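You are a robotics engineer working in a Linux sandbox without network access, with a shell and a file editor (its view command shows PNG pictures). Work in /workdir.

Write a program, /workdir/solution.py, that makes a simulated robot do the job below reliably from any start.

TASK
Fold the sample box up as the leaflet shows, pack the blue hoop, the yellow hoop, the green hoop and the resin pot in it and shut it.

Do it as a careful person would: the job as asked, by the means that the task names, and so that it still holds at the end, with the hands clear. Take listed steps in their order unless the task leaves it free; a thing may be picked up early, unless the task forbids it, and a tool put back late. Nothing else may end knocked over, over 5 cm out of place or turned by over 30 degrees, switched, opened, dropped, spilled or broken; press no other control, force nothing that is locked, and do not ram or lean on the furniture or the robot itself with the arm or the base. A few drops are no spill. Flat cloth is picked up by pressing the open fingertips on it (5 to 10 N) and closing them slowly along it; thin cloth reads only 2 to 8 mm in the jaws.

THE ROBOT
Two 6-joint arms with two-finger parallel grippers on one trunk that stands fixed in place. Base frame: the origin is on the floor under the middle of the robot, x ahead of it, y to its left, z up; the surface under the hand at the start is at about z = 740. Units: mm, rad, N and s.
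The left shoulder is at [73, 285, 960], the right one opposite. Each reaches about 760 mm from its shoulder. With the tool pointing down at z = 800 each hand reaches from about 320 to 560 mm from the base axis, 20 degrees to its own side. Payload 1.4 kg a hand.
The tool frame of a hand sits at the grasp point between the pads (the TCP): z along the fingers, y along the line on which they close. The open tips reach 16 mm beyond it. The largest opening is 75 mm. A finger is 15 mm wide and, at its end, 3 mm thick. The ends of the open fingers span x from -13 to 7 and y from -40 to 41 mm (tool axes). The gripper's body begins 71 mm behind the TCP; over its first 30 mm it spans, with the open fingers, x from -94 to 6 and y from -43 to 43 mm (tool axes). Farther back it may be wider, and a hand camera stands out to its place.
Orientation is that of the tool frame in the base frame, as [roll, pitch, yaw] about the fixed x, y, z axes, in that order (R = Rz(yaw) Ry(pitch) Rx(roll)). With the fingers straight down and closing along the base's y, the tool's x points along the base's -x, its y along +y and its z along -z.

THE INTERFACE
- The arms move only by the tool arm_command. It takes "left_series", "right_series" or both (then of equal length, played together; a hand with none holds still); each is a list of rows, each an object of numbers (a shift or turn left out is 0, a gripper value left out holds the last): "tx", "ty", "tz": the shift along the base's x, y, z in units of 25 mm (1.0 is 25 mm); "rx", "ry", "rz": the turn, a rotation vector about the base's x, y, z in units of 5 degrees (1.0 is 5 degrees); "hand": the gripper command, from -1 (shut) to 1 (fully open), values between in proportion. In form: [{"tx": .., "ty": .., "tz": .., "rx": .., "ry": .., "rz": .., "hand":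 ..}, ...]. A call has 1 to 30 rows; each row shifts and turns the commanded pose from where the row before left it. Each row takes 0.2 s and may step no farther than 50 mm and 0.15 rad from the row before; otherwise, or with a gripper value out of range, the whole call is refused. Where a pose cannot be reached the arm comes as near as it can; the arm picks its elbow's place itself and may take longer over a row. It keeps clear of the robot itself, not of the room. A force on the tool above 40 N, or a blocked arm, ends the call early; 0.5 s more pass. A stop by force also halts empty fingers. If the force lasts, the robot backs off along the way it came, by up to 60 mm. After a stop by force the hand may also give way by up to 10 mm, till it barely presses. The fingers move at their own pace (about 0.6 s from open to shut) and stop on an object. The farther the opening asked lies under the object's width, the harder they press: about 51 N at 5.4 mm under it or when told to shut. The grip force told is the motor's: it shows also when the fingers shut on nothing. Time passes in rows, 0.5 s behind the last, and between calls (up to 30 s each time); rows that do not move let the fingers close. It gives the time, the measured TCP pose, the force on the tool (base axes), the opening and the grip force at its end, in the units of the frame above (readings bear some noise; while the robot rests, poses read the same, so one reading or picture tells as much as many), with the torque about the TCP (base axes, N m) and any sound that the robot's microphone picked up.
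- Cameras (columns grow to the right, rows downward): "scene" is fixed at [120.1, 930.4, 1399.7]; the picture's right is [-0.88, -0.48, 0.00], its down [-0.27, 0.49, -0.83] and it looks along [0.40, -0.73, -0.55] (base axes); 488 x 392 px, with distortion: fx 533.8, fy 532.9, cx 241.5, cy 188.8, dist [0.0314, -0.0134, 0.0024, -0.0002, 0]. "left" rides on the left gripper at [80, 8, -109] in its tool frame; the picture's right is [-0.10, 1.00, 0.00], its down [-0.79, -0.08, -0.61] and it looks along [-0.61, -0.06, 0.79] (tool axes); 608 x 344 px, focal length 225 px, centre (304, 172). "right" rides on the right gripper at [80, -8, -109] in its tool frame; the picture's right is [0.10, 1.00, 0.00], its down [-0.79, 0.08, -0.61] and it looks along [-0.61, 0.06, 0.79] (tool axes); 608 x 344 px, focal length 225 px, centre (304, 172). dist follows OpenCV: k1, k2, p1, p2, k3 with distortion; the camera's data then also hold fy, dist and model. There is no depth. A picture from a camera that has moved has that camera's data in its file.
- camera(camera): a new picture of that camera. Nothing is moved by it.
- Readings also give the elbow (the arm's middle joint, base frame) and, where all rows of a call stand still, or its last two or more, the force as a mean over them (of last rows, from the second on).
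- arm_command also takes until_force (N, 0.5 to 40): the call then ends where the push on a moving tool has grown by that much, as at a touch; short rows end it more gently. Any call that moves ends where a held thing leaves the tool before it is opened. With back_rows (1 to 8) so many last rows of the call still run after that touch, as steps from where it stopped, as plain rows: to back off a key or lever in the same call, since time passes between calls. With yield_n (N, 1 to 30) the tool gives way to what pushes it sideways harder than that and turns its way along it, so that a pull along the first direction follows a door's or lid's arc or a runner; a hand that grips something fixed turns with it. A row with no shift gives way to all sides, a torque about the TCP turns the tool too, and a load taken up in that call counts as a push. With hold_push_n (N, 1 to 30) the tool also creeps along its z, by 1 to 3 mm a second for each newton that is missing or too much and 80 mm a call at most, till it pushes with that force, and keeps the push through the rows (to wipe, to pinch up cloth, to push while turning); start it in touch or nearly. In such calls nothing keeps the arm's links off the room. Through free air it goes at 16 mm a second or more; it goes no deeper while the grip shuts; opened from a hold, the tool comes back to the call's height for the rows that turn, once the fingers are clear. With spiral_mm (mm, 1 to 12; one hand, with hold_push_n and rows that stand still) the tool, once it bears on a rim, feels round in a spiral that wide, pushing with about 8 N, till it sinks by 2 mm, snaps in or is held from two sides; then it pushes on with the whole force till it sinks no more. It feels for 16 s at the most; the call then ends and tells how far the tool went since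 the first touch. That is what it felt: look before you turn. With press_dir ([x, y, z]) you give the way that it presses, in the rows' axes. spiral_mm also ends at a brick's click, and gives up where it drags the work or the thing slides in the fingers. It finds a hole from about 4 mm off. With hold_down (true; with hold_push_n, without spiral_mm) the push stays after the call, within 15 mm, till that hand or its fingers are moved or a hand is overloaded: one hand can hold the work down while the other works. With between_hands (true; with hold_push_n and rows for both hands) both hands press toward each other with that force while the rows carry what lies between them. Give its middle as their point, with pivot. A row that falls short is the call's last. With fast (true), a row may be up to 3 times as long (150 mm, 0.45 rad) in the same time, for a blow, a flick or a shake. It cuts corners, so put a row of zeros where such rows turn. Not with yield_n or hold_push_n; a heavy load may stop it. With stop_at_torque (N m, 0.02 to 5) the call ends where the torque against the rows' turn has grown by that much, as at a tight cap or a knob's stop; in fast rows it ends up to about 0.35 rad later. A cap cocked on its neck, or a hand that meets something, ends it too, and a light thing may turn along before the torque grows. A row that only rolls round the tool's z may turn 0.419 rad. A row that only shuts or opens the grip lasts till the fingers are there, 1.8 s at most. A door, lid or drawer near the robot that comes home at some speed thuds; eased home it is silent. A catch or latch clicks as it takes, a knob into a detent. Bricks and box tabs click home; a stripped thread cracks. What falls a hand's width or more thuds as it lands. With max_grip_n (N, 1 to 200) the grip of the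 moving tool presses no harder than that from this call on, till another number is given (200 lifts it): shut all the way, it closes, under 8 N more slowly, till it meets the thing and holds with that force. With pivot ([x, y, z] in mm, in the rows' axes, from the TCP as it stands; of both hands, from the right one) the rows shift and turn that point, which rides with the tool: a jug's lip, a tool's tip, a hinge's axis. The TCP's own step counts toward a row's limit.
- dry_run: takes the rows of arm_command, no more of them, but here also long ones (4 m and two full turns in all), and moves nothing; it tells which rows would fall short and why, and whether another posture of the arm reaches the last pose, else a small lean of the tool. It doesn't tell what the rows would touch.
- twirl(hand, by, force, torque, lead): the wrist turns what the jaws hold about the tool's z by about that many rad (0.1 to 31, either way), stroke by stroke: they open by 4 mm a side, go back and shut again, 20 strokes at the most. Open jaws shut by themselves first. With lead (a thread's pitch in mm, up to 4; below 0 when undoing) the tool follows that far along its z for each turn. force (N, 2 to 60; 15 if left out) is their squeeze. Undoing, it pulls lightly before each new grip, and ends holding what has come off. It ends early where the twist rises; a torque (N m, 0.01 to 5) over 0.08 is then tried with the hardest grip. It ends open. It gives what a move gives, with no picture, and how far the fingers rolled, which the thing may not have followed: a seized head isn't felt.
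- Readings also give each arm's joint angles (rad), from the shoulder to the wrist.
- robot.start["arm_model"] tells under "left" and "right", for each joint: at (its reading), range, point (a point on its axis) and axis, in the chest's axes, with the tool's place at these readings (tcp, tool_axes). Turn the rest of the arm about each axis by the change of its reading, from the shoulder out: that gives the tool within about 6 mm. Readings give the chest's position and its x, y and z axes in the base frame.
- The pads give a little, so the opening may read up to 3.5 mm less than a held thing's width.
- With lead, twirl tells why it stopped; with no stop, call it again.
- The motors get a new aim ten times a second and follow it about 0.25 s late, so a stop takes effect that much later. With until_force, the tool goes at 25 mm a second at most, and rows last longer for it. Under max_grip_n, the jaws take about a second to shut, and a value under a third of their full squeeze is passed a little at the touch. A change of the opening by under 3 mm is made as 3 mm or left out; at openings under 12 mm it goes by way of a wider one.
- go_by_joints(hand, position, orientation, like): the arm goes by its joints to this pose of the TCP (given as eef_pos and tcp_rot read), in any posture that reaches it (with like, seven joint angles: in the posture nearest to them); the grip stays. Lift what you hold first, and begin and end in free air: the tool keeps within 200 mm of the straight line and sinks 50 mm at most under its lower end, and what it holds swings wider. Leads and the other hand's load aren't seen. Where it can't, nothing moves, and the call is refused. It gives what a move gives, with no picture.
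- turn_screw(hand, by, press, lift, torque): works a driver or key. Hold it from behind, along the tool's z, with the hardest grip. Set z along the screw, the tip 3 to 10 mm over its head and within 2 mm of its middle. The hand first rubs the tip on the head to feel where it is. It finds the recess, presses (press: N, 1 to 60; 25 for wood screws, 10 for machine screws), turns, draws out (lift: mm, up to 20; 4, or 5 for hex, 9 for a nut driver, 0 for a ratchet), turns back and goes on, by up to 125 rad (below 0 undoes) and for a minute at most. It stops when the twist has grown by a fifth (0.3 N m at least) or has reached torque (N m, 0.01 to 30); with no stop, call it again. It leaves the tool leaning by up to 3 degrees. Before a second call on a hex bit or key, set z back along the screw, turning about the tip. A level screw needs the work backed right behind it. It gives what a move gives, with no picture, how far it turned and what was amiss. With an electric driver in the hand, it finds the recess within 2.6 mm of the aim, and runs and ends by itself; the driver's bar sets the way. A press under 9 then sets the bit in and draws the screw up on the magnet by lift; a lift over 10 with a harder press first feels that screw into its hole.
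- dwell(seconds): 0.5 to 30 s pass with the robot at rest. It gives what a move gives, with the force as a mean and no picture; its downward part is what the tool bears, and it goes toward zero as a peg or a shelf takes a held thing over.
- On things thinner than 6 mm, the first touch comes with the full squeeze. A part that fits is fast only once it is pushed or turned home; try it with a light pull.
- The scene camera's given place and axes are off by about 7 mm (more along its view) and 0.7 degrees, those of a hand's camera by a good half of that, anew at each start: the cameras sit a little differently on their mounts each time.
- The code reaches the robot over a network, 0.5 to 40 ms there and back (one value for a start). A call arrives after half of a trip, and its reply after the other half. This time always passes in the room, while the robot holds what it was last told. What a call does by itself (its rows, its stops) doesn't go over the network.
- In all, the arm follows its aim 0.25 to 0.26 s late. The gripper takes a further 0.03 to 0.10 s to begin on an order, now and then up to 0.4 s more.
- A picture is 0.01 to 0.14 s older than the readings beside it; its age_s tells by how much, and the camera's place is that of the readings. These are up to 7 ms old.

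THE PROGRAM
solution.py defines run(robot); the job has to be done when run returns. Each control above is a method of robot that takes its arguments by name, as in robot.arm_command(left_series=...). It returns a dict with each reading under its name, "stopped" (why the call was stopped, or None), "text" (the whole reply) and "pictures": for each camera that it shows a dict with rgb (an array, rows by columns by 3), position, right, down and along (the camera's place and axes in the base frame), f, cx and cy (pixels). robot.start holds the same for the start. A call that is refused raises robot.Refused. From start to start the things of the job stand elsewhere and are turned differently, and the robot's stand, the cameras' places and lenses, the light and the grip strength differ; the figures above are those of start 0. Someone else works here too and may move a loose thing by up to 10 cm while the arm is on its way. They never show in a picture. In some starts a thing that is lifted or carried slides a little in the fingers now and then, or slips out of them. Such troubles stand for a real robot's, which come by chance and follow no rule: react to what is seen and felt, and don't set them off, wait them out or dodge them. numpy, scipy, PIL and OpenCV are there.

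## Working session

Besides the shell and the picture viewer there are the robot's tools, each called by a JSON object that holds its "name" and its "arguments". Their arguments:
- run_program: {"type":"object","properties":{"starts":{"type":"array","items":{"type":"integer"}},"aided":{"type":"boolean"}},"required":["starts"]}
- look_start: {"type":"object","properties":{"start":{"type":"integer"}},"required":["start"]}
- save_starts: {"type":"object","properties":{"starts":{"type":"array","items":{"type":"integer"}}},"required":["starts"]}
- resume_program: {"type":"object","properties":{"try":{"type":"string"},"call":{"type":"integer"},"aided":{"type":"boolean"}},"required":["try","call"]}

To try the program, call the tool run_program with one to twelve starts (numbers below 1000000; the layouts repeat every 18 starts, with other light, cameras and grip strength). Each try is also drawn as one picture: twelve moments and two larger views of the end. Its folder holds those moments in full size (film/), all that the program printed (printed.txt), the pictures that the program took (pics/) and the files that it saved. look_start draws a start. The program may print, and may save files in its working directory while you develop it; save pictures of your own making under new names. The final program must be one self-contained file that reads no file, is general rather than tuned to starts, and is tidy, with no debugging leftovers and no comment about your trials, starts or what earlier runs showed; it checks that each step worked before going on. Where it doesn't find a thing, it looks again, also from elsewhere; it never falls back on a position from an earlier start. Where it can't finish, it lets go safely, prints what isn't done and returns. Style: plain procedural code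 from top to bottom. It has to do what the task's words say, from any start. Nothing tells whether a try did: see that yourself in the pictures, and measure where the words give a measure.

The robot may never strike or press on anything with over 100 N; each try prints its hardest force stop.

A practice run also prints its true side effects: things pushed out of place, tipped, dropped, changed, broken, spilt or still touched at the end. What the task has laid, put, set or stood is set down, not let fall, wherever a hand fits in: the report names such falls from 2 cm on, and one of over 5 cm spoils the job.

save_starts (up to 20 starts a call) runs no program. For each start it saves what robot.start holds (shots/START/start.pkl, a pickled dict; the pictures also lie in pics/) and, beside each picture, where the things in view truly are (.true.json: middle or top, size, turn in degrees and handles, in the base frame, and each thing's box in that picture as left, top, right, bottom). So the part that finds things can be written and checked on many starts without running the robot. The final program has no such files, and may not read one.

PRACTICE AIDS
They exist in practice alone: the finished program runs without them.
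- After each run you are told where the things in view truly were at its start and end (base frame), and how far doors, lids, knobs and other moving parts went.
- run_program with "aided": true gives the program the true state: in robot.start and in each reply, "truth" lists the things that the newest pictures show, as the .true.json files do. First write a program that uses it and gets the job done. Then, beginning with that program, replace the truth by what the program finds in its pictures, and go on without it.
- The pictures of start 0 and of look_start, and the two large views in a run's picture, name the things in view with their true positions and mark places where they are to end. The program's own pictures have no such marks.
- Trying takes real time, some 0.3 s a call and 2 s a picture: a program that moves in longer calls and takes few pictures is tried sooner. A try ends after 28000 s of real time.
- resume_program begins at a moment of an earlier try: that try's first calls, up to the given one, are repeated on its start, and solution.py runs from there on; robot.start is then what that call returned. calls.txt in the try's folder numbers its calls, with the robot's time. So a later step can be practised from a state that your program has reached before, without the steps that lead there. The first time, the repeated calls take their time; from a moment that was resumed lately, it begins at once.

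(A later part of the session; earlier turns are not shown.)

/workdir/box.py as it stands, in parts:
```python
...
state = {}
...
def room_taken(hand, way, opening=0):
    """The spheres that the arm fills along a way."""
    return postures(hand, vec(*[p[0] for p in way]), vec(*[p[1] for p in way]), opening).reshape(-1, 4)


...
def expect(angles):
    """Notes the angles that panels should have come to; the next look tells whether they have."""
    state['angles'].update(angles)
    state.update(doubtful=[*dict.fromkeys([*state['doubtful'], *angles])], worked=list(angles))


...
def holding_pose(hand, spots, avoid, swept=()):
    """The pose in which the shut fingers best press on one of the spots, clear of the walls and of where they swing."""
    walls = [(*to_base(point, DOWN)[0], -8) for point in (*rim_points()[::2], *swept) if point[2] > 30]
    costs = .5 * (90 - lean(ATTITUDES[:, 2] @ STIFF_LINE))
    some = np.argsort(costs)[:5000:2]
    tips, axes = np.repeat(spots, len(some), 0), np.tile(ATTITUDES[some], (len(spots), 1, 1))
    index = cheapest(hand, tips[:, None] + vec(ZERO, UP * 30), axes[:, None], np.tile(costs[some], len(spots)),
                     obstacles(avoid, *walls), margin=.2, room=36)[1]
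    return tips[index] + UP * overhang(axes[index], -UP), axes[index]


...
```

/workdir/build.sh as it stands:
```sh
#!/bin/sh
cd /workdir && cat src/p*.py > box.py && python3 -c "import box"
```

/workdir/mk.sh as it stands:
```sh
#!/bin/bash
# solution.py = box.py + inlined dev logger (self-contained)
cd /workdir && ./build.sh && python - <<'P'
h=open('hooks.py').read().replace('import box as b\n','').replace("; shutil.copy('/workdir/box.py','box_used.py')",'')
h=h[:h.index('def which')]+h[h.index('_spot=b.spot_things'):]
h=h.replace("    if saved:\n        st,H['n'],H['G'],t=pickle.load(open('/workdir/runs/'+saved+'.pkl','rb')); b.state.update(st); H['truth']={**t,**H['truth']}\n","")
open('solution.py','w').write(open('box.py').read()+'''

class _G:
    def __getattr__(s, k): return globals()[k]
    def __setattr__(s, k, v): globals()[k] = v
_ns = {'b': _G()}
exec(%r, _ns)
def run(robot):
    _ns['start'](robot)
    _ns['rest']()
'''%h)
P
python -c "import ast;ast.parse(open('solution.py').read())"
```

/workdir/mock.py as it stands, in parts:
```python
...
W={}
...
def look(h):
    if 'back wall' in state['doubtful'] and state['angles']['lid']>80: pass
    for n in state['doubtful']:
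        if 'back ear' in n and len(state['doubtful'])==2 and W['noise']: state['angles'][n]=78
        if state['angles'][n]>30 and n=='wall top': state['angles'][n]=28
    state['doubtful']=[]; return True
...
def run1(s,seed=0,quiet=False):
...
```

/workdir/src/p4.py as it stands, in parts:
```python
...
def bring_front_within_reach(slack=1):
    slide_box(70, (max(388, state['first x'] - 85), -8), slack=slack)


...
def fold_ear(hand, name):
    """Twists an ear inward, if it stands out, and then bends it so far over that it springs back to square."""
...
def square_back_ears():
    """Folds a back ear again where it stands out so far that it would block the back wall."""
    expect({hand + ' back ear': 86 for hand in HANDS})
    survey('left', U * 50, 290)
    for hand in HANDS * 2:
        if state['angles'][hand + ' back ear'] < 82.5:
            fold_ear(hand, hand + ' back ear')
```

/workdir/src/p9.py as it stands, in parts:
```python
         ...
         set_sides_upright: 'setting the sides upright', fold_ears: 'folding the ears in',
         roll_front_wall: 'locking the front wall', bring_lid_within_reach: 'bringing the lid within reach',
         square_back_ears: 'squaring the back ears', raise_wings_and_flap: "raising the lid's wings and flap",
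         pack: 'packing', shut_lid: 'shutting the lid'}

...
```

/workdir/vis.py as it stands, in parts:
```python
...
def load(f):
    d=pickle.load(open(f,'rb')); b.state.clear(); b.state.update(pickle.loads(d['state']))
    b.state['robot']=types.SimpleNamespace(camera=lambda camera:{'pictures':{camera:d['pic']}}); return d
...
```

```bash
cd /workdir; cat mock.py; cat hooks.py; cat sm.py
```

```text
"""kinematic mock: reports reach margins and arm-arm gaps for every layout"""
import sys,json,glob,inspect,time,numpy as np,box as b
from box import *
np.set_printoptions(precision=0,suppress=True,linewidth=200)
def layout(s):
    d={}
    for f in glob.glob(f'shots/{s}/**/*.true.json',recursive=True):
        t=json.load(open(f)); t=t if isinstance(t,list) else t.get('things',t); d.update({x['name']:x for x in t})
    th={n:np.array(d[n]['centre'][:2]) for n in THINGS if n in d}
    if 'sample board' in d: bd=np.r_[d['sample board']['centre'][:2],d['sample board']['yaw']]
    else:
        n=list(th)[0]; yaw=d[n]['yaw']; off={'blue hoop':(-40,-42),'yellow hoop':(40,-42),'green hoop':(-40,42),'resin pot':(40,42)}
        bd=np.r_[th[n]-spin(UP*yaw)[:2,:2]@off[n],yaw]
    off={'blue hoop':(-40,-42),'yellow hoop':(40,-42),'green hoop':(-40,42),'resin pot':(40,42)}
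    th={n:th.get(n,bd[:2]+spin(UP*bd[2])[:2,:2]@off[n]) for n in THINGS}
    return np.r_[d['sample box']['centre'][:2],d['sample box']['yaw']+90],bd,th
W={}
def who():
    fs=[f.function for f in inspect.stack(0) if f.filename.endswith('box.py') and f.function not in('command','drive','go','grip')]
    return '<'.join(fs[:3])
class Robot:
    class Refused(Exception): pass
    def __init__(s):
        s.cmd={'left':(vec(274,14,953),DOWN),'right':(vec(298,-259,982),DOWN)}; s.o={h:75. for h in HANDS}; s.t=0; s.n=0; s.start=s.reply(s.cmd)
    def reply(s,poses,text='',stopped=None):
        r=dict(text=text,stopped=stopped,clock=s.t)
        for h in HANDS:
            r[h+'_eef_pos']=poses[h][0]; r[h+'_tcp_rot']=Rotation.from_matrix(poses[h][1]).as_euler('xyz'); r[h+'_opening']=s.o[h]; r[h+'_wrist_force']=vec(0,0,40)
        return r
    def spheres(s,h,P,R):
        e=state['errors'][h]; state['errors'][h]=0*e; o,f=state['box']; z=postures(h,(P+R@TIP-o)@f,f.T@R,s.o[h]); state['errors'][h]=e; return z
    def arm_command(s,until_force=None,max_grip_n=None,**k):
        w=who(); s.n+=1; seq={}
        for h in HANDS:
            p,R=s.cmd[h]; P=[];Q=[]
            for r in k.get(h+'_series',[{}]):
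                p=p+25*vec(*[r.get(x,0) for x in('tx','ty','tz')]); R=spin(5*vec(*[r.get(x,0) for x in('rx','ry','rz')]))@R; P.append(p);Q.append(R)
                if 'hand' in r:
                    s.o[h]=(r['hand']+1)*37.5
                    if s.o[h]<1 and 'pick_up' in w: s.o[h]=31
                    if s.o[h]==25 and 'compass' in w: s.o[h]=W['o']
            s.cmd[h]=(p,R); seq[h]=(np.array(P),np.array(Q))
        s.t+=.5+.2*max(len(v[0]) for v in seq.values())
        S={h:s.spheres(h,*seq[h]) for h in HANDS}; A,B=S['left'][:,-20:],S['right'][:,-20:]
        gap=(np.linalg.norm(A[:,:,None,:3]-B[:,None,:,:3],axis=-1)-A[:,:,None,3]-B[:,None,:,3]).min()
        A,B=S['left'],S['right']; g2=(np.linalg.norm(A[:,:,None,:3]-B[:,None,:,:3],axis=-1)-A[:,:,None,3]-B[:,None,:,3]).min()
        rec=W['rec'].setdefault(W['step']+':'+w,[9,99,99,99]); rec[1]=min(rec[1],gap); rec[3]=min(rec[3],g2)
        for h in HANDS:
            if h+'_series' in k:
                q=inverse(h,*seq[h]); rec[0]=min(rec[0],np.minimum(np.minimum(q-LOW,HIGH-q).min(),(q[:,2]-BEND).min()/2-.05))
                x,_,z,r=S[h].transpose(2,0,1); rec[2]=min(rec[2],(np.hypot(np.maximum(0,x-158),np.maximum(0,z-852))-r).min())
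        poses={}
        for h in HANDS:
            tip,ax=state[h]['aim']; up=UP*6*bool(until_force and h+'_series' in k); poses[h]=forward(h,joints_for(h,tip+up,ax))
            if up[2]: s.cmd[h]=poses[h]
        return s.reply(poses,'heard: click' if 'seat_tabs' in w else '','as was asked' if until_force else None)
    def dwell(s,seconds): return state['reply']
def look(h):
    if 'back wall' in state['doubtful'] and state['angles']['lid']>80: pass
    for n in state['doubtful']:
        if 'back ear' in n and len(state['doubtful'])==2 and W['noise']: state['angles'][n]=78
        if state['angles'][n]>30 and n=='wall top': state['angles'][n]=28
    state['doubtful']=[]; return True
b.look=look
_cp=b.compass_pass
def cp(hand,name,stance,inset,arc):
    W['o']=arc[0,2]; _cp(hand,name,stance,inset,arc)
    d=-state['box'][1]@PANELS[name][2]*W['rnd'].uniform(0,8)*W['noise']; set_box(*(box_pose()+np.r_[d[:2],W['rnd'].normal()*W['noise']]))
_carry=b.carry
def carry2(stops):
    _carry(stops); set_box(*(box_pose()+W['rnd'].uniform(-1,1,3)*(10,10,3)*W['noise']))
b.carry=carry2
b.compass_pass=cp
def spot(around,reach):
    for n,p in W['things'].items(): state['things'][n]=to_box(vec(*p,TABLE),DOWN)[0]
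    return list(THINGS)
b.spot_things=spot
_sd=b.set_down
def sd(tip,axes):
    _sd(tip,axes); n=[n for n in THINGS if not is_packed(n)][0]; W['things'][n]=to_base(tip,DOWN)[0][:2]
b.set_down=sd
_ch=b.cheapest
def run1(s,seed=0,quiet=False):
    pose,bd,th=layout(s); R=Robot(); begin(R); rnd=np.random.default_rng(s+100*seed)
    if seed:
        for h in HANDS: state['errors'][h][:9]=rnd.normal(size=9)*(1.2,1.2,1.2,2.5,2,2,3,3,3)
    W.update(rnd=rnd,noise=float(seed>0)); set_box(*(pose+rnd.normal(size=3)*(6,6,1)*W['noise'])); state['board']=bd+rnd.normal(size=3)*(7,7,2)*W['noise']; state['first x']=pose[0]; W.update(things=th,rec={}); out=[]; t0=time.time()
    for h in HANDS: restart(h)
    for f in list(STEPS)[2:]:
        W['step']=f.__name__[:12]
        try: f()
        except RuntimeError as e: out.append(f'FAIL {f.__name__} {e}'); break
        if 'bring' in f.__name__ or 'roll' in f.__name__ or 'ears' in f.__name__: out.append(str(box_pose()))
    print(s,pose,*out,f'{R.t:.0f}s {R.n} calls cpu {time.time()-t0:.0f}')
    bad=[(k,v) for k,v in W['rec'].items() if v[0]<.01 or v[1]<LIM or v[2]<3 or v[3]<0]
    for k,v in bad[:7]: print(f'     {k[:70]} joint {v[0]:.2f} arms {v[1]:.0f}/{v[3]:.0f} body {v[2]:.0f}')
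LIM=15
if __name__=='__main__':
    for s in sys.argv[2:]: run1(int(s),int(sys.argv[1]))
"""dev only: logging, dumps, checkpoints"""
import sys,pickle,inspect,time,traceback,numpy as np,shutil
import box as b
np.set_printoptions(precision=1,suppress=True,linewidth=220)
H={'n':0,'truth':{},'G':None,'verbose':False}; LOG=open('log.txt','w'); shutil.copy('/workdir/box.py','box_used.py')
def short(n): return ''.join(w[0] for w in n.replace('lid wing','wing').split())
def true_angles(): return {n:t['now'] for n,t in H['truth'].items() if 'now' in t}
def true_pose():
    t=H['truth'].get('sample box')
    if not t: return None
    p=np.r_[t['centre'][:2],t['yaw']+90]
    if H['G'] is not None: e,t0=H['G']; p=np.r_[e[:2]+b.spin(b.UP*(e[2]-t0[2]))[:2,:2]@(p[:2]-t0[:2]),p[2]+e[2]-t0[2]]
    return p
def angs(): return ' '.join(f"{short(n)}={a:.{1 if H.get('fine') and 'side' in n else 0}f}" for n,a in sorted(true_angles().items()) if abs(a)>.5)
def tab():
    a=true_angles(); f,w,i=[a.get(n,0) for n in ('front wall','wall top','inner wall')]
    p=np.array([-69.1,0,1.4])+47.9*b.ray(-b.U,f)+6.8*b.ray(-b.U,f+w)+49.3*b.ray(-b.U,f+w+i)
    return f'tab({p[0]:.1f},{p[2]:.1f})' if f+w+i>220 else ''
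def log(*a,show=False):
    print(*a,file=LOG,flush=True)
    if a[0]=='FAILED': print(*a)
def caller():
    fs=[f for f in inspect.stack(0) if f.filename.endswith('box.py') or f.filename.endswith('solution.py')]
    fs=[f for f in fs if f.function not in ('command','drive','go','take')]
    return '<'.join(f'{f.function}:{f.lineno}' for f in fs[:2])
class Proxy:
    def __init__(s,r): s.r=r; s.start=r.start; s.Refused=r.Refused; s.note(r.start)
    def note(s,r):
        if 'truth' in r: H['truth'].update({t['name'].replace('sample box ',''):t for t in r['truth']})
    def __getattr__(s,name):
        def f(**kw):
            r=getattr(s.r,name)(**kw); H['n']+=1
            if name=='dry_run': return r
            s.note(r)
            if name=='camera':
                H['pic']=r['pictures'][kw['camera']]; return r
            old=b.state['reply']; b.state['reply']=r; out=[H['n'],f"{r['clock']:.0f}s",caller()]
            for h in b.HANDS:
                if h+'_series' in kw and 'box' in b.state:
                    p,R=b.where(h); a,Q=b.aim_of(h)
                    out+=[h[0].upper(),len(kw[h+'_series']),a,'e',p-a,'F',(r[h+'_wrist_force']@b.state['box'][1]).round(0),f"o{r[h+'_opening']:.1f} g{r[h+'_grip_force']:.0f}"]
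                elif 'box' in b.state and abs(b.state[h]['push']).max()>0: out+=[h[0],(r[h+'_wrist_force']@b.state['box'][1]).round(0)]
            txt=[l[:170] for l in r['text'].split('\n') if 'heard' in l or 'out of reach' in l]
            stop=r['stopped'] or ''; bad=stop and 'as was asked' not in stop
            log(*out,'|',angs(),tab(),*txt,stop[:90] if bad else '')
            b.state['reply']=old
            return r
        return f
def snapshot(): return {k:v for k,v in b.state.items() if k not in ('robot','reply')}
_look=b.look
def look(hand):
    names=list(b.state['doubtful'])
    st=pickle.dumps(dict(snapshot(),reply={k:v for k,v in b.state['reply'].items() if k not in ('pictures','truth')})); ok=_look(hand); tp=true_pose(); ta=true_angles()
    pickle.dump(dict(state=st,hand=hand,names=names,pic=H['pic'],pose=tp,angles=ta,things=H['truth']),open(f"look{H['n']:03d}.pkl",'wb'))
    e=b.box_pose()-tp if tp is not None else 0
    log(H['n'],'LOOK',hand[0],caller(),ok,'%d %.2f'%b.state['support'],b.box_pose(),'err',e,*[f"{short(n)}={a:.0f}/{ta.get(n,0):.0f}" for n,a in b.state['angles'].items() if n in names or abs(a-ta.get(n,a))>4],show=not ok or abs(np.max(abs(e)))>3 or any(abs(b.state['angles'][n]-ta.get(n,0))>6 for n in names))
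    if H.get('cheat'):
        b.state['angles'].update({n:(a if abs(a)>.5 else 0.) for n,a in ta.items() if n in b.PANELS and abs(a-b.state['angles'][n])>5})
        if not ok: b.set_box(*tp); b.state['doubtful']=[]
        return True
    return ok
b.look=look
_choose=b.choose
def choose(*a,**k):
    r=_choose(*a,**k); log('CHOOSE',caller(),f'{r[0]:.0f}',*r[1:3],show=False); return r
b.choose=choose
def save(name):
    pickle.dump((snapshot(),H['n'],H['G'],H['truth']),open(name+'.pkl','wb')); log('SAVED',name,'call',H['n'],time.strftime('%H:%M'),f"{b.state['reply']['clock']:.0f}s",b.box_pose(),angs() if name in ('set_sides_upright','fold_ears','roll_front_wall','pack') else '',show=True)
def start(robot,saved=None,**opts):
    H.update(opts); b.begin(Proxy(robot))
    if saved:
        st,H['n'],H['G'],t=pickle.load(open('/workdir/runs/'+saved+'.pkl','rb')); b.state.update(st); H['truth']={**t,**H['truth']}
def steps(*names):
    for n in names:
        f=getattr(b,n)
        def g():
            try: f()
            except Exception: log('ERR',H['n'],traceback.format_exc(limit=-3)[35:].replace('/workdir/','').replace('\n',' ').replace('  ','').replace('^','').replace('~','')[-330:],show=True); raise
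        if n=='find_blank': b.find_blank=g
        try: p=b.attempt(g,H.get('tries',3))
        except Exception: return False
        if p: log('FAILED',n,p,show=True); return False
        if n=='find_blank' and H['truth']:
            tp=true_pose(); H['G']=(b.box_pose(),tp); log('frame',b.box_pose()-tp,*b.state['errors'].values())
        save(n)
    return True
def rest(first=None):
    names=[f.__name__ for f in b.STEPS]
    if steps(*names[names.index(first) if first else 0:]): b.attempt(b.withdraw); log('ALL DONE',angs()); print('ALL DONE')
def which(robot,run,step):
    """the checkpoint of this run (any start) whose clock fits best"""
    import glob,os
    c=[]
    for f in glob.glob(f'/workdir/runs/{run}*/{step}.pkl'):
        st=pickle.load(open(f,'rb'))[0]
        c.append((sum(np.linalg.norm(st[h]['command'][0]-robot.start[h+'_eef_pos']) for h in b.HANDS),f[len('/workdir/runs/'):-4]))
    print('resume',min(c)); assert min(c)[0]<70; return min(c)[1]
_spot=b.spot_things
def spot_things(around,reach):
    st=pickle.dumps(dict(snapshot(),reply={k:v for k,v in b.state['reply'].items() if k not in ('pictures','truth')})); r=_spot(around,reach)
    pickle.dump(dict(state=st,hand='right',pic=H['pic'],around=around,reach=reach,things=H['truth']),open(f"spot{H['n']:03d}.pkl",'wb'))
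    log(H['n'],'SPOT',caller(),'%.2f'%b.state['support'][1],*[f"{n.split()[0]} {b.state['things'][n][:2]} e{b.to_base(b.state['things'][n],b.DOWN)[0][:2]-H['truth'][n]['centre'][:2] if n in H['truth'] else ''}" for n in r])
    return r
b.spot_things=spot_things
"""summary of a run's logs"""
import sys,glob,re
for d in sorted(glob.glob(f'runs/{sys.argv[1]}_*'),key=lambda d:int(d.split('start')[1])):
    L=open(d+'/log.txt').read().split('\n'); out=[]; passes={}; step=[]; 
    for l in L:
        if l.startswith('ERR'): out.append('ERR'+l.split()[1]+':'+l.split('Error:')[-1].strip()[:70])
        elif l.startswith('FAILED'): out.append(l[:40])
        elif l.startswith('ALL DONE'): out.append(l[4:])
        elif l.startswith('SAVED'): step.append(l.split()[1][:2]+l.split()[1].split('_')[-1][:2]+l.split()[3])
        elif 'out of reach' in l: out.append('reach'+l.split()[0])
        elif re.search('stopped in row',l) and 'left the tool' not in l: out.append('stop'+l.split()[0])
        elif ' LOOK ' in l and ' False ' in l: out.append('nolook'+l.split()[0])
    n=lambda k:sum(k in l for l in L)
    print(d.split('start')[1],int(d.split('start')[1])%18,' '.join(step),'| looks<fold',n('LOOK l observe')+n('LOOK r observe'),'\n     ',' ; '.join(out))
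```

```bash
cd /workdir; cat ears.py; python ears.py 096 lbe rbe | cut -c1-420; ls t_*.py; cat t_j.py | head -30
```

```text
import re,sys,glob
for d in sorted(glob.glob(f'runs/{sys.argv[1]}_start*')):
    last={}; out=[]
    for l in open(d+'/log.txt'):
        if l.startswith('SAVED'): out.append('|'+l.split()[1][:6]); continue
        m=re.match(r'(\d+) \d+s (\S+)',l)
        if not m: continue
        f=m[2].split('<')[-1].split(':')[0][:7]
        for k in sys.argv[2:]:
            v=re.search(r' '+k+r'=(-?\d+)',l)
            if v:
                v=int(v[1])
                if v>68 and v<101 and abs(v-last.get(k,0))>=3: out.append(f'{m[1]}{f}:{k}={v}')
                if abs(v-last.get(k,0))>=3: last[k]=v
    print(d[5:],*out)
096_start0 |find_b |find_b |raise_ |bring_ |set_si 177fold_ea:lbe=81 185fold_ea:lbe=87 226fold_ea:rbe=81 234fold_ea:rbe=89 |fold_e 343press:rbe=82 344hold_bo:rbe=79 401seat_ta:rbe=76 833hold_bo:rbe=72
096_start1 |find_b |find_b |raise_ |bring_ |set_si 192fold_ea:lbe=81 200fold_ea:lbe=87 241fold_ea:rbe=81 249fold_ea:rbe=89 |fold_e |roll_f |bring_ |square |raise_ |pack 700close_l:lbe=90 |shut_l
096_start10 |find_b |find_b |raise_ |bring_ |set_si 191fold_ea:lbe=80 199fold_ea:lbe=89 240fold_ea:rbe=81 248fold_ea:rbe=88 |fold_e |roll_f |bring_ |square |raise_ |pack |shut_l
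096_start11 |find_b |find_b |raise_ |bring_ |set_si 217fold_ea:lbe=81 225fold_ea:lbe=90 266fold_ea:rbe=81 274fold_ea:rbe=88 |fold_e |roll_f |bring_ |square |raise_ |pack 673shut_li:rbe=85
096_start13 |find_b |find_b |raise_ |bring_ |set_si 197fold_ea:lbe=81 205fold_ea:lbe=87 254fold_ea:rbe=88 |fold_e 556hold_bo:rbe=83 589roll_fr:rbe=79 745hold_bo:rbe=74
096_start14 |find_b |find_b |raise_ |bring_ |set_si 178fold_ea:lbe=80 186fold_ea:lbe=89 227fold_ea:rbe=80 235fold_ea:rbe=88 |fold_e |roll_f |bring_ |square |raise_ |pack |shut_l
096_start2 |find_b |find_b
096_start3 |find_b |find_b |raise_ |bring_ |set_si 191fold_ea:lbe=82 199fold_ea:lbe=87 248fold_ea:rbe=88 |fold_e |roll_f |bring_ |square |raise_ |pack 704shut_li:rbe=84 716close_l:lbe=84
096_start4 |find_b |find_b |raise_ |bring_ |set_si 209fold_ea:lbe=81 217fold_ea:lbe=87 258fold_ea:rbe=81 266fold_ea:rbe=89 |fold_e |roll_f |bring_ |square |raise_ |pack 694close_l:lbe=90 |shut_l
096_start7 |find_b |find_b |raise_ |bring_ |set_si 191fold_ea:lbe=81 199fold_ea:lbe=88 240fold_ea:rbe=80 248fold_ea:rbe=88 |fold_e 369press:rbe=82 370hold_bo:rbe=78 |roll_f |bring_ |square |raise_ |pack 732shut_li:rbe=89
096_start8 |find_b |find_b |raise_ |bring_ |set_si 204fold_ea:lbe=81 212fold_ea:lbe=87
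096_start9 |find_b |find_b |raise_ |bring_ |set_si 191fold_ea:lbe=80 199fold_ea:lbe=88 240fold_ea:rbe=69 248fold_ea:rbe=90 |fold_e |roll_f |bring_ |square |raise_ |pack |shut_l
t_a.py
t_b.py
t_j.py
import pickle,numpy as np,box as b,sys
np.set_printoptions(precision=2,suppress=True,linewidth=200)
d=pickle.load(open('runs/094_start5/look489.pkl','rb')); b.state.update(pickle.loads(d['state'])); b.set_box(397.4,-8.6,81.7); b.state['angles']['left lid wing']=81
print(b.state['errors']['left'])
name='left lid wing'; st=(-1,15,0)
inset,arc=b.compass_plan(name,176); print(inset)
for a,r,o in arc[::12]:
    p=b.compass_pose(name,st,inset,o,r,12); q=b.joints_for('left',*b.to_base(*p[:2])); print(a,round(r),round(o),q)
d=pickle.load(open('runs/094_start5/look503.pkl','rb')); b.state.update(pickle.loads(d['state']))
p=b.compass_pose('right lid wing',(1,20,0),7,57,-2.6); print(b.joints_for('left',*b.to_base(*p[:2])))
for n in (501,503,509,511):
    s=pickle.loads(pickle.load(open(f'runs/094_start5/look{n}.pkl','rb'))['state']); r=s['reply']; b.state.update(s)
    print(n,r['left_joint angles'],b.inverse('left',*b.reading('left')),s['left']['command'][0]-b.reading('left')[0])
```

```bash
cd /workdir; python - <<'P'
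import re
s=open('src/p4.py').read()
s=s.replace("""        if state['angles'][hand + ' back ear'] < 82.5:
            fold_ear(hand, hand + ' back ear')""","""        if state['angles'][hand + ' back ear'] < 82.5:
            bring_front_within_reach(1.5)
            fold_ear(hand, hand + ' back ear')""")
open('src/p4.py','w').write(s)
s=open('src/p9.py').read()
s=s.replace("""         roll_front_wall: 'locking the front wall', bring_lid_within_reach: 'bringing the lid within reach',
         square_back_ears: 'squaring the back ears', raise_wings_and_flap: "raising the lid's wings and flap",
         pack: 'packing', shut_lid: 'shutting the lid'}""","""         roll_front_wall: 'locking the front wall', square_back_ears: 'squaring the back ears',
         bring_lid_within_reach: 'bringing the lid within reach',
         raise_wings_and_flap: "raising the lid's wings and flap", pack: 'packing', shut_lid: 'shutting the lid'}""")
open('src/p9.py','w').write(s)
P
./build.sh; cat > t_k.py <<'P'
import pickle,numpy as np,box as b,sys,glob,re
np.set_printoptions(precision=1,suppress=True,linewidth=200)
class R:
    def camera(s,camera): return {'pictures':{camera:s.pic}}
for d in sorted(glob.glob('runs/096_start*')):
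    for f in sorted(glob.glob(d+'/look*.pkl')):
        p=pickle.load(open(f,'rb')); st=pickle.loads(p['state'])
        a=p['angles']
        if a.get('left back ear',0)>60 and a.get('right back ear',0)>60 and p['pose'][2]<0 and a.get('front wall',0)>80:
            r=R(); r.pic=p['pic']; b.state.update(st,robot=r,worked=[]); b.expect({h+' back ear':86 for h in b.HANDS}); ok=b.look(p['hand'])
            print(f[9:],ok,p['pose'],*[f"{b.state['angles'][h+' back ear']:.0f}/{a[h+' back ear']:.0f}" for h in b.HANDS])
P
python t_k.py; (python mock.py 1 0 2 3 4 5 > m1.txt &  python mock.py 1 7 8 11 12 15 17 > m2.txt; wait); cat m1.txt m2.txt
```

```text
start1/look405.pkl True [442.4 105.2 -20.8] 87/86 91/88
start10/look405.pkl True [438.5  69.5 -19.9] 90/88 88/88
start11/look400.pkl True [451.9  60.4 -18.2] 90/89 88/87
start14/look370.pkl True [442.   68.3 -18.5] 90/88 87/87
start3/look426.pkl True [438.2 150.6 -20.1] 87/86 88/87
start4/look388.pkl True [453.   62.5 -18.3] 87/86 91/88
start7/look406.pkl True [436.   76.8 -20.2] 87/87 78/78
start9/look382.pkl True [436.9 125.3 -20.3] 87/87 90/88
0 [375.  17.  10.] [383.  79.  -9.] [450.  74. -16.] [390.  72. -10.] [366. -14.  90.] 1032s 552 calls cpu 8
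     fold_ears:rise<park<view_from_above joint 0.02 arms 4/4 body 70
     fold_ears:travel<park<view_from_above joint 0.06 arms 10/10 body 70
2 [311. 146.  -2.] [394.  85. -10.] [444.  73. -24.] [389.  78.  -9.] [366.  70.  93.] 1056s 551 calls cpu 8
3 [456. 174.  13.] [391. 126.  -6.] [448. 126. -21.] [390. 127. -10.] [386.  35.  92.] 1056s 552 calls cpu 8
4 [332.  39.  -5.] [389.  77. -10.] [437.  63. -21.] [386.  72.  -8.] [357. -20.  91.] 1049s 549 calls cpu 8
5 [360. 105. -37.] [385.  73. -10.] [446.  67. -25.] [381.  65.  -7.] [356.  13.  90.] 1046s 551 calls cpu 8
7 [411. 194.  15.] [398.  74. -10.] [438.  71. -22.] [383.  73.  -8.] [360.  28.  88.] 1037s 549 calls cpu 8
8 [473. 239.   0.] [397. 127. -10.] [443. 169. -23.] [397. 138. -10.] [399.   8.  89.] 1053s 554 calls cpu 8
11 [323.  63.  14.] [380.  68.  -8.] [449.  63. -16.] [389.  65. -10.] [370. -13.  89.] 1039s 546 calls cpu 8
     raise_sides:compass_pass<fold<raise_sides joint 0.38 arms 99/99 body 1
12 [316. 181.  13.] [380. 101. -10.] [444.  71. -19.] [385.  82.  -8.] [363.  78.  91.] 1041s 551 calls cpu 8
15 [352.  97.   7.] [392.  64.  -8.] [440.  64. -20.] [393.  73.  -6.] [357.  29.  93.] 1061s 561 calls cpu 8
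     shut_lid:press<lift_lid<shut_lid joint 0.72 arms 99/99 body 2
17 [396.  63.  12.] [395.  79.  -9.] [452.  59. -19.] [384.  67.  -7.] [360. -21.  90.] 1017s 542 calls cpu 8
```

```bash
cd /workdir; cat > t_l.py <<'P'
import mock,box as b,numpy as np,sys
_h=b.holding_pose
def hp(hand,spots,avoid,swept=()):
    t,a=_h(hand,spots,avoid,swept)
    own=b.room_taken(hand,[(t,a)]); g=lambda dz:(b.cdist(own[:,:3]+(0,0,dz),avoid[:,:3])-own[:,3:]-avoid[:,3]).min()
    print('  ',mock.W['step'],hand,t,(a[:,2]*100),'gaps',[round(g(z)) for z in (0,30,75,110)],'len',len(spots)); return t,a
b.holding_pose=hp
for s in sys.argv[2:]: mock.run1(int(s),int(sys.argv[1]))
P
python t_l.py 1 0 8
```

```text
   set_sides_up right [-35. -50.   5.] [ 28.  31. -91.] gaps [31, 28, 29, 36] len 9
   set_sides_up left [-35.  25.   5.] [ 55. -17. -82.] gaps [30, 37, 39, 32] len 9
   fold_ears right [-93. -50.   4.] [ 17.  30. -94.] gaps [39, 38, 10, 0] len 9
   fold_ears right [ 93. -50.   4.] [  4.  25. -97.] gaps [47, 43, 24, 17] len 9
   fold_ears left [-93.  50.   4.] [ 39.  17. -91.] gaps [44, 35, 41, 61] len 9
   fold_ears left [93. 50.  4.] [-24.  -9. -97.] gaps [34, 37, 7, -2] len 9
   roll_front_w right [  8. -45.   6.] [-37.  53. -77.] gaps [17, 15, 12, 21] len 15
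   square_back_ right [  0. -20.   4.] [ 28.  31. -91.] gaps [29, 27, 33, 39] len 6
   square_back_ left [ 0. 50.  5.] [ 50.   0. -87.] gaps [26, 26, 44, 39] len 6
   shut_lid right [-10.   8.   4.] [ 42.   0. -91.] gaps [32, 28, 30, 19] len 6
0 [375.  17.  10.] [383.  79.  -9.] [450.  74. -16.] [390.  72. -10.] [366. -14.  90.] 1032s 552 calls cpu 8
     fold_ears:rise<park<view_from_above joint 0.02 arms 4/4 body 70
     fold_ears:travel<park<view_from_above joint 0.06 arms 10/10 body 70
   set_sides_up right [-35. -50.   5.] [ 28.  31. -91.] gaps [32, 39, 50, 51] len 9
   set_sides_up left [-35.  25.   5.] [ 55. -17. -82.] gaps [30, 37, 39, 32] len 9
   fold_ears right [-35. -20.   5.] [ 19.  54. -82.] gaps [35, 37, 39, 31] len 6
   fold_ears right [ 93. -20.   5.] [ 21.  37. -91.] gaps [43, 35, 38, 50] len 9
   fold_ears left [-93.  50.   5.] [ 31. -39. -87.] gaps [48, 55, 70, 82] len 8
   fold_ears left [93. 50.  4.] [ -4. -25. -97.] gaps [38, 27, -2, -3] len 9
   roll_front_w right [ 20. -22.   6.] [-22.  61. -77.] gaps [17, 20, 13, 17] len 15
   square_back_ right [  0. -50.   4.] [ 33.   9. -94.] gaps [32, 31, 47, 47] len 6
   square_back_ left [ 0. 50.  4.] [ 33.  -9. -94.] gaps [30, 26, 27, 21] len 6
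   shut_lid right [-10.   8.   4.] [ 42.   0. -91.] gaps [32, 28, 30, 31] len 6
8 [473. 239.   0.] [397. 127. -10.] [443. 169. -23.] [397. 138. -10.] [399.   8.  89.] 1053s 554 calls cpu 8
```

```bash
cd /workdir; sed -i 's/tips\[:, None\] + vec(ZERO, UP \* 30), axes/tips[:, None] + np.outer((0, 35, 80), UP), axes/' src/p4.py; ./build.sh; grep -n "outer((0, 35" box.py; (python t_l.py 1 0 8 > m1.txt & python t_l.py 2 13 3 > m2.txt; wait); cat m1.txt m2.txt
```

```text
1162:    index = cheapest(hand, tips[:, None] + np.outer((0, 35, 80), UP), axes[:, None], np.tile(costs[some], len(spots)),
   set_sides_up right [-35. -50.   5.] [ 28.  31. -91.] gaps [31, 28, 29, 36] len 9
   set_sides_up left [-35.  25.   5.] [ 55. -17. -82.] gaps [30, 37, 39, 32] len 9
   fold_ears right [-93. -20.   5.] [ -7.  57. -82.] gaps [39, 45, 34, 30] len 9
   fold_ears right [ 93. -50.   3.] [  9.  15. -98.] gaps [45, 37, 44, 33] len 9
   fold_ears left [-93.  50.   4.] [ 17. -30. -94.] gaps [31, 34, 57, 72] len 9
   fold_ears left [93. 50.  4.] [ -4. -42. -91.] gaps [66, 67, 52, 41] len 9
   roll_front_w right [ 20. -45.   6.] [-37.  53. -77.] gaps [18, 12, 18, 25] len 15
   square_back_ right [  0. -20.   4.] [ 28.  31. -91.] gaps [29, 27, 33, 39] len 6
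   square_back_ left [ 0. 50.  5.] [ 50.   0. -87.] gaps [26, 26, 44, 39] len 6
   shut_lid right [-25.  -8.   4.] [ 39. -17. -91.] gaps [31, 41, 37, 30] len 6
0 [375.  17.  10.] [383.  79.  -9.] [450.  74. -16.] [390.  72. -10.] [366. -14.  90.] 1032s 552 calls cpu 11
   set_sides_up right [-35. -50.   5.] [ 28.  31. -91.] gaps [32, 39, 50, 51] len 9
   set_sides_up left [-35.  25.   5.] [ 55. -17. -82.] gaps [30, 37, 39, 32] len 9
   fold_ears right [-35. -20.   5.] [ 19.  54. -82.] gaps [35, 37, 39, 31] len 6
   fold_ears right [ 93. -20.   6.] [ -4.  64. -77.] gaps [55, 57, 70, 64] len 9
   fold_ears left [-93.  50.   4.] [ 17. -30. -94.] gaps [34, 41, 60, 65] len 8
   fold_ears left [93. 50.  3.] [  4. -25. -97.] gaps [62, 49, 32, 27] len 9
   roll_front_w right [ 32. -22.   6.] [-13.  63. -77.] gaps [20, 23, 14, 26] len 15
   square_back_ right [  0. -20.   4.] [ 28.  31. -91.] gaps [29, 27, 44, 39] len 6
   square_back_ left [ 0. 50.  4.] [ 33.  -9. -94.] gaps [30, 26, 27, 21] len 6
   shut_lid right [-25.   8.   4.] [ 39. -17. -91.] gaps [34, 42, 48, 52] len 6
8 [473. 239.   0.] [397. 127. -10.] [443. 169. -23.] [397. 138. -10.] [399.   8.  89.] 1053s 554 calls cpu 10
   set_sides_up right [-35. -50.   4.] [ 13.  22. -97.] gaps [32, 39, 33, 25] len 9
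   set_sides_up left [-35.  25.   5.] [ 55. -17. -82.] gaps [30, 28, 25, 32] len 9
   fold_ears right [-35. -20.   5.] [ 19.  54. -82.] gaps [35, 37, 38, 22] len 7
   fold_ears right [ 93. -20.   6.] [  4.  64. -77.] gaps [52, 53, 45, 51] len 9
   fold_ears left [-93.  50.   4.] [ 17. -30. -94.] gaps [34, 39, 53, 50] len 8
   fold_ears left [93. 50.  4.] [-13. -40. -91.] gaps [64, 48, 32, 34] len 9
   roll_front_w right [ 32. -45.   5.] [  4.  42. -91.] gaps [13, 14, 12, 32] len 15
   square_back_ right [  0. -20.   6.] [ 22.  61. -77.] gaps [26, 26, 29, 32] len 6
   square_back_ left [ 0. 50.  5.] [ 49.  -9. -87.] gaps [26, 28, 17, 15] len 6
   shut_lid right [-25.   8.   4.] [ 47. -33. -82.] gaps [15, 4, -3, -16] len 6
13 [451. 137.   7.] [380. 143.  -6.] [450. 119. -19.] [393. 133.  -9.] [376. 103.  91.] 1058s 559 calls cpu 12
     set_sides_up:overbend<set_sides_upright joint 0.28 arms 7/7 body 70
     fold_ears:sweep_ear<fold_ear<fold_ears joint 0.21 arms 39/31 body 2
   set_sides_up right [-35. -50.   4.] [ 13.  22. -97.] gaps [36, 39, 39, 31] len 9
   set_sides_up left [-35.  25.   5.] [ 55. -17. -82.] gaps [30, 35, 35, 32] len 9
   fold_ears right [-35. -20.   5.] [ 19.  54. -82.] gaps [35, 37, 42, 24] len 7
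   fold_ears right [ 93. -50.   4.] [ 17.  30. -94.] gaps [49, 46, 39, 36] len 9
   fold_ears left [-93.  50.   4.] [ 17. -30. -94.] gaps [34, 40, 57, 68] len 8
   fold_ears left [93. 50.  5.] [-15. -55. -82.] gaps [47, 33, 31, 45] len 9
   roll_front_w right [ 32. -45.   5.] [  4.  42. -91.] gaps [13, 14, 12, 25] len 15
   square_back_ right [  0. -20.   4.] [ 28.  31. -91.] gaps [29, 27, 38, 34] len 6
   square_back_ left [ 0. 50.  5.] [ 49.  -9. -87.] gaps [27, 33, 25, 33] len 6
   shut_lid right [-10.  -8.   5.] [ 55. -17. -82.] gaps [27, 35, 16, -6] len 6
3 [456. 174.  13.] [382. 130.  -9.] [440. 133. -23.] [383. 124.  -6.] [366.  30.  92.] 1067s 567 calls cpu 11
```

```bash
cd /workdir; ./mk.sh; rm -rf old/src_097; cp -r src old/src_097
```

```text
(no output)
```

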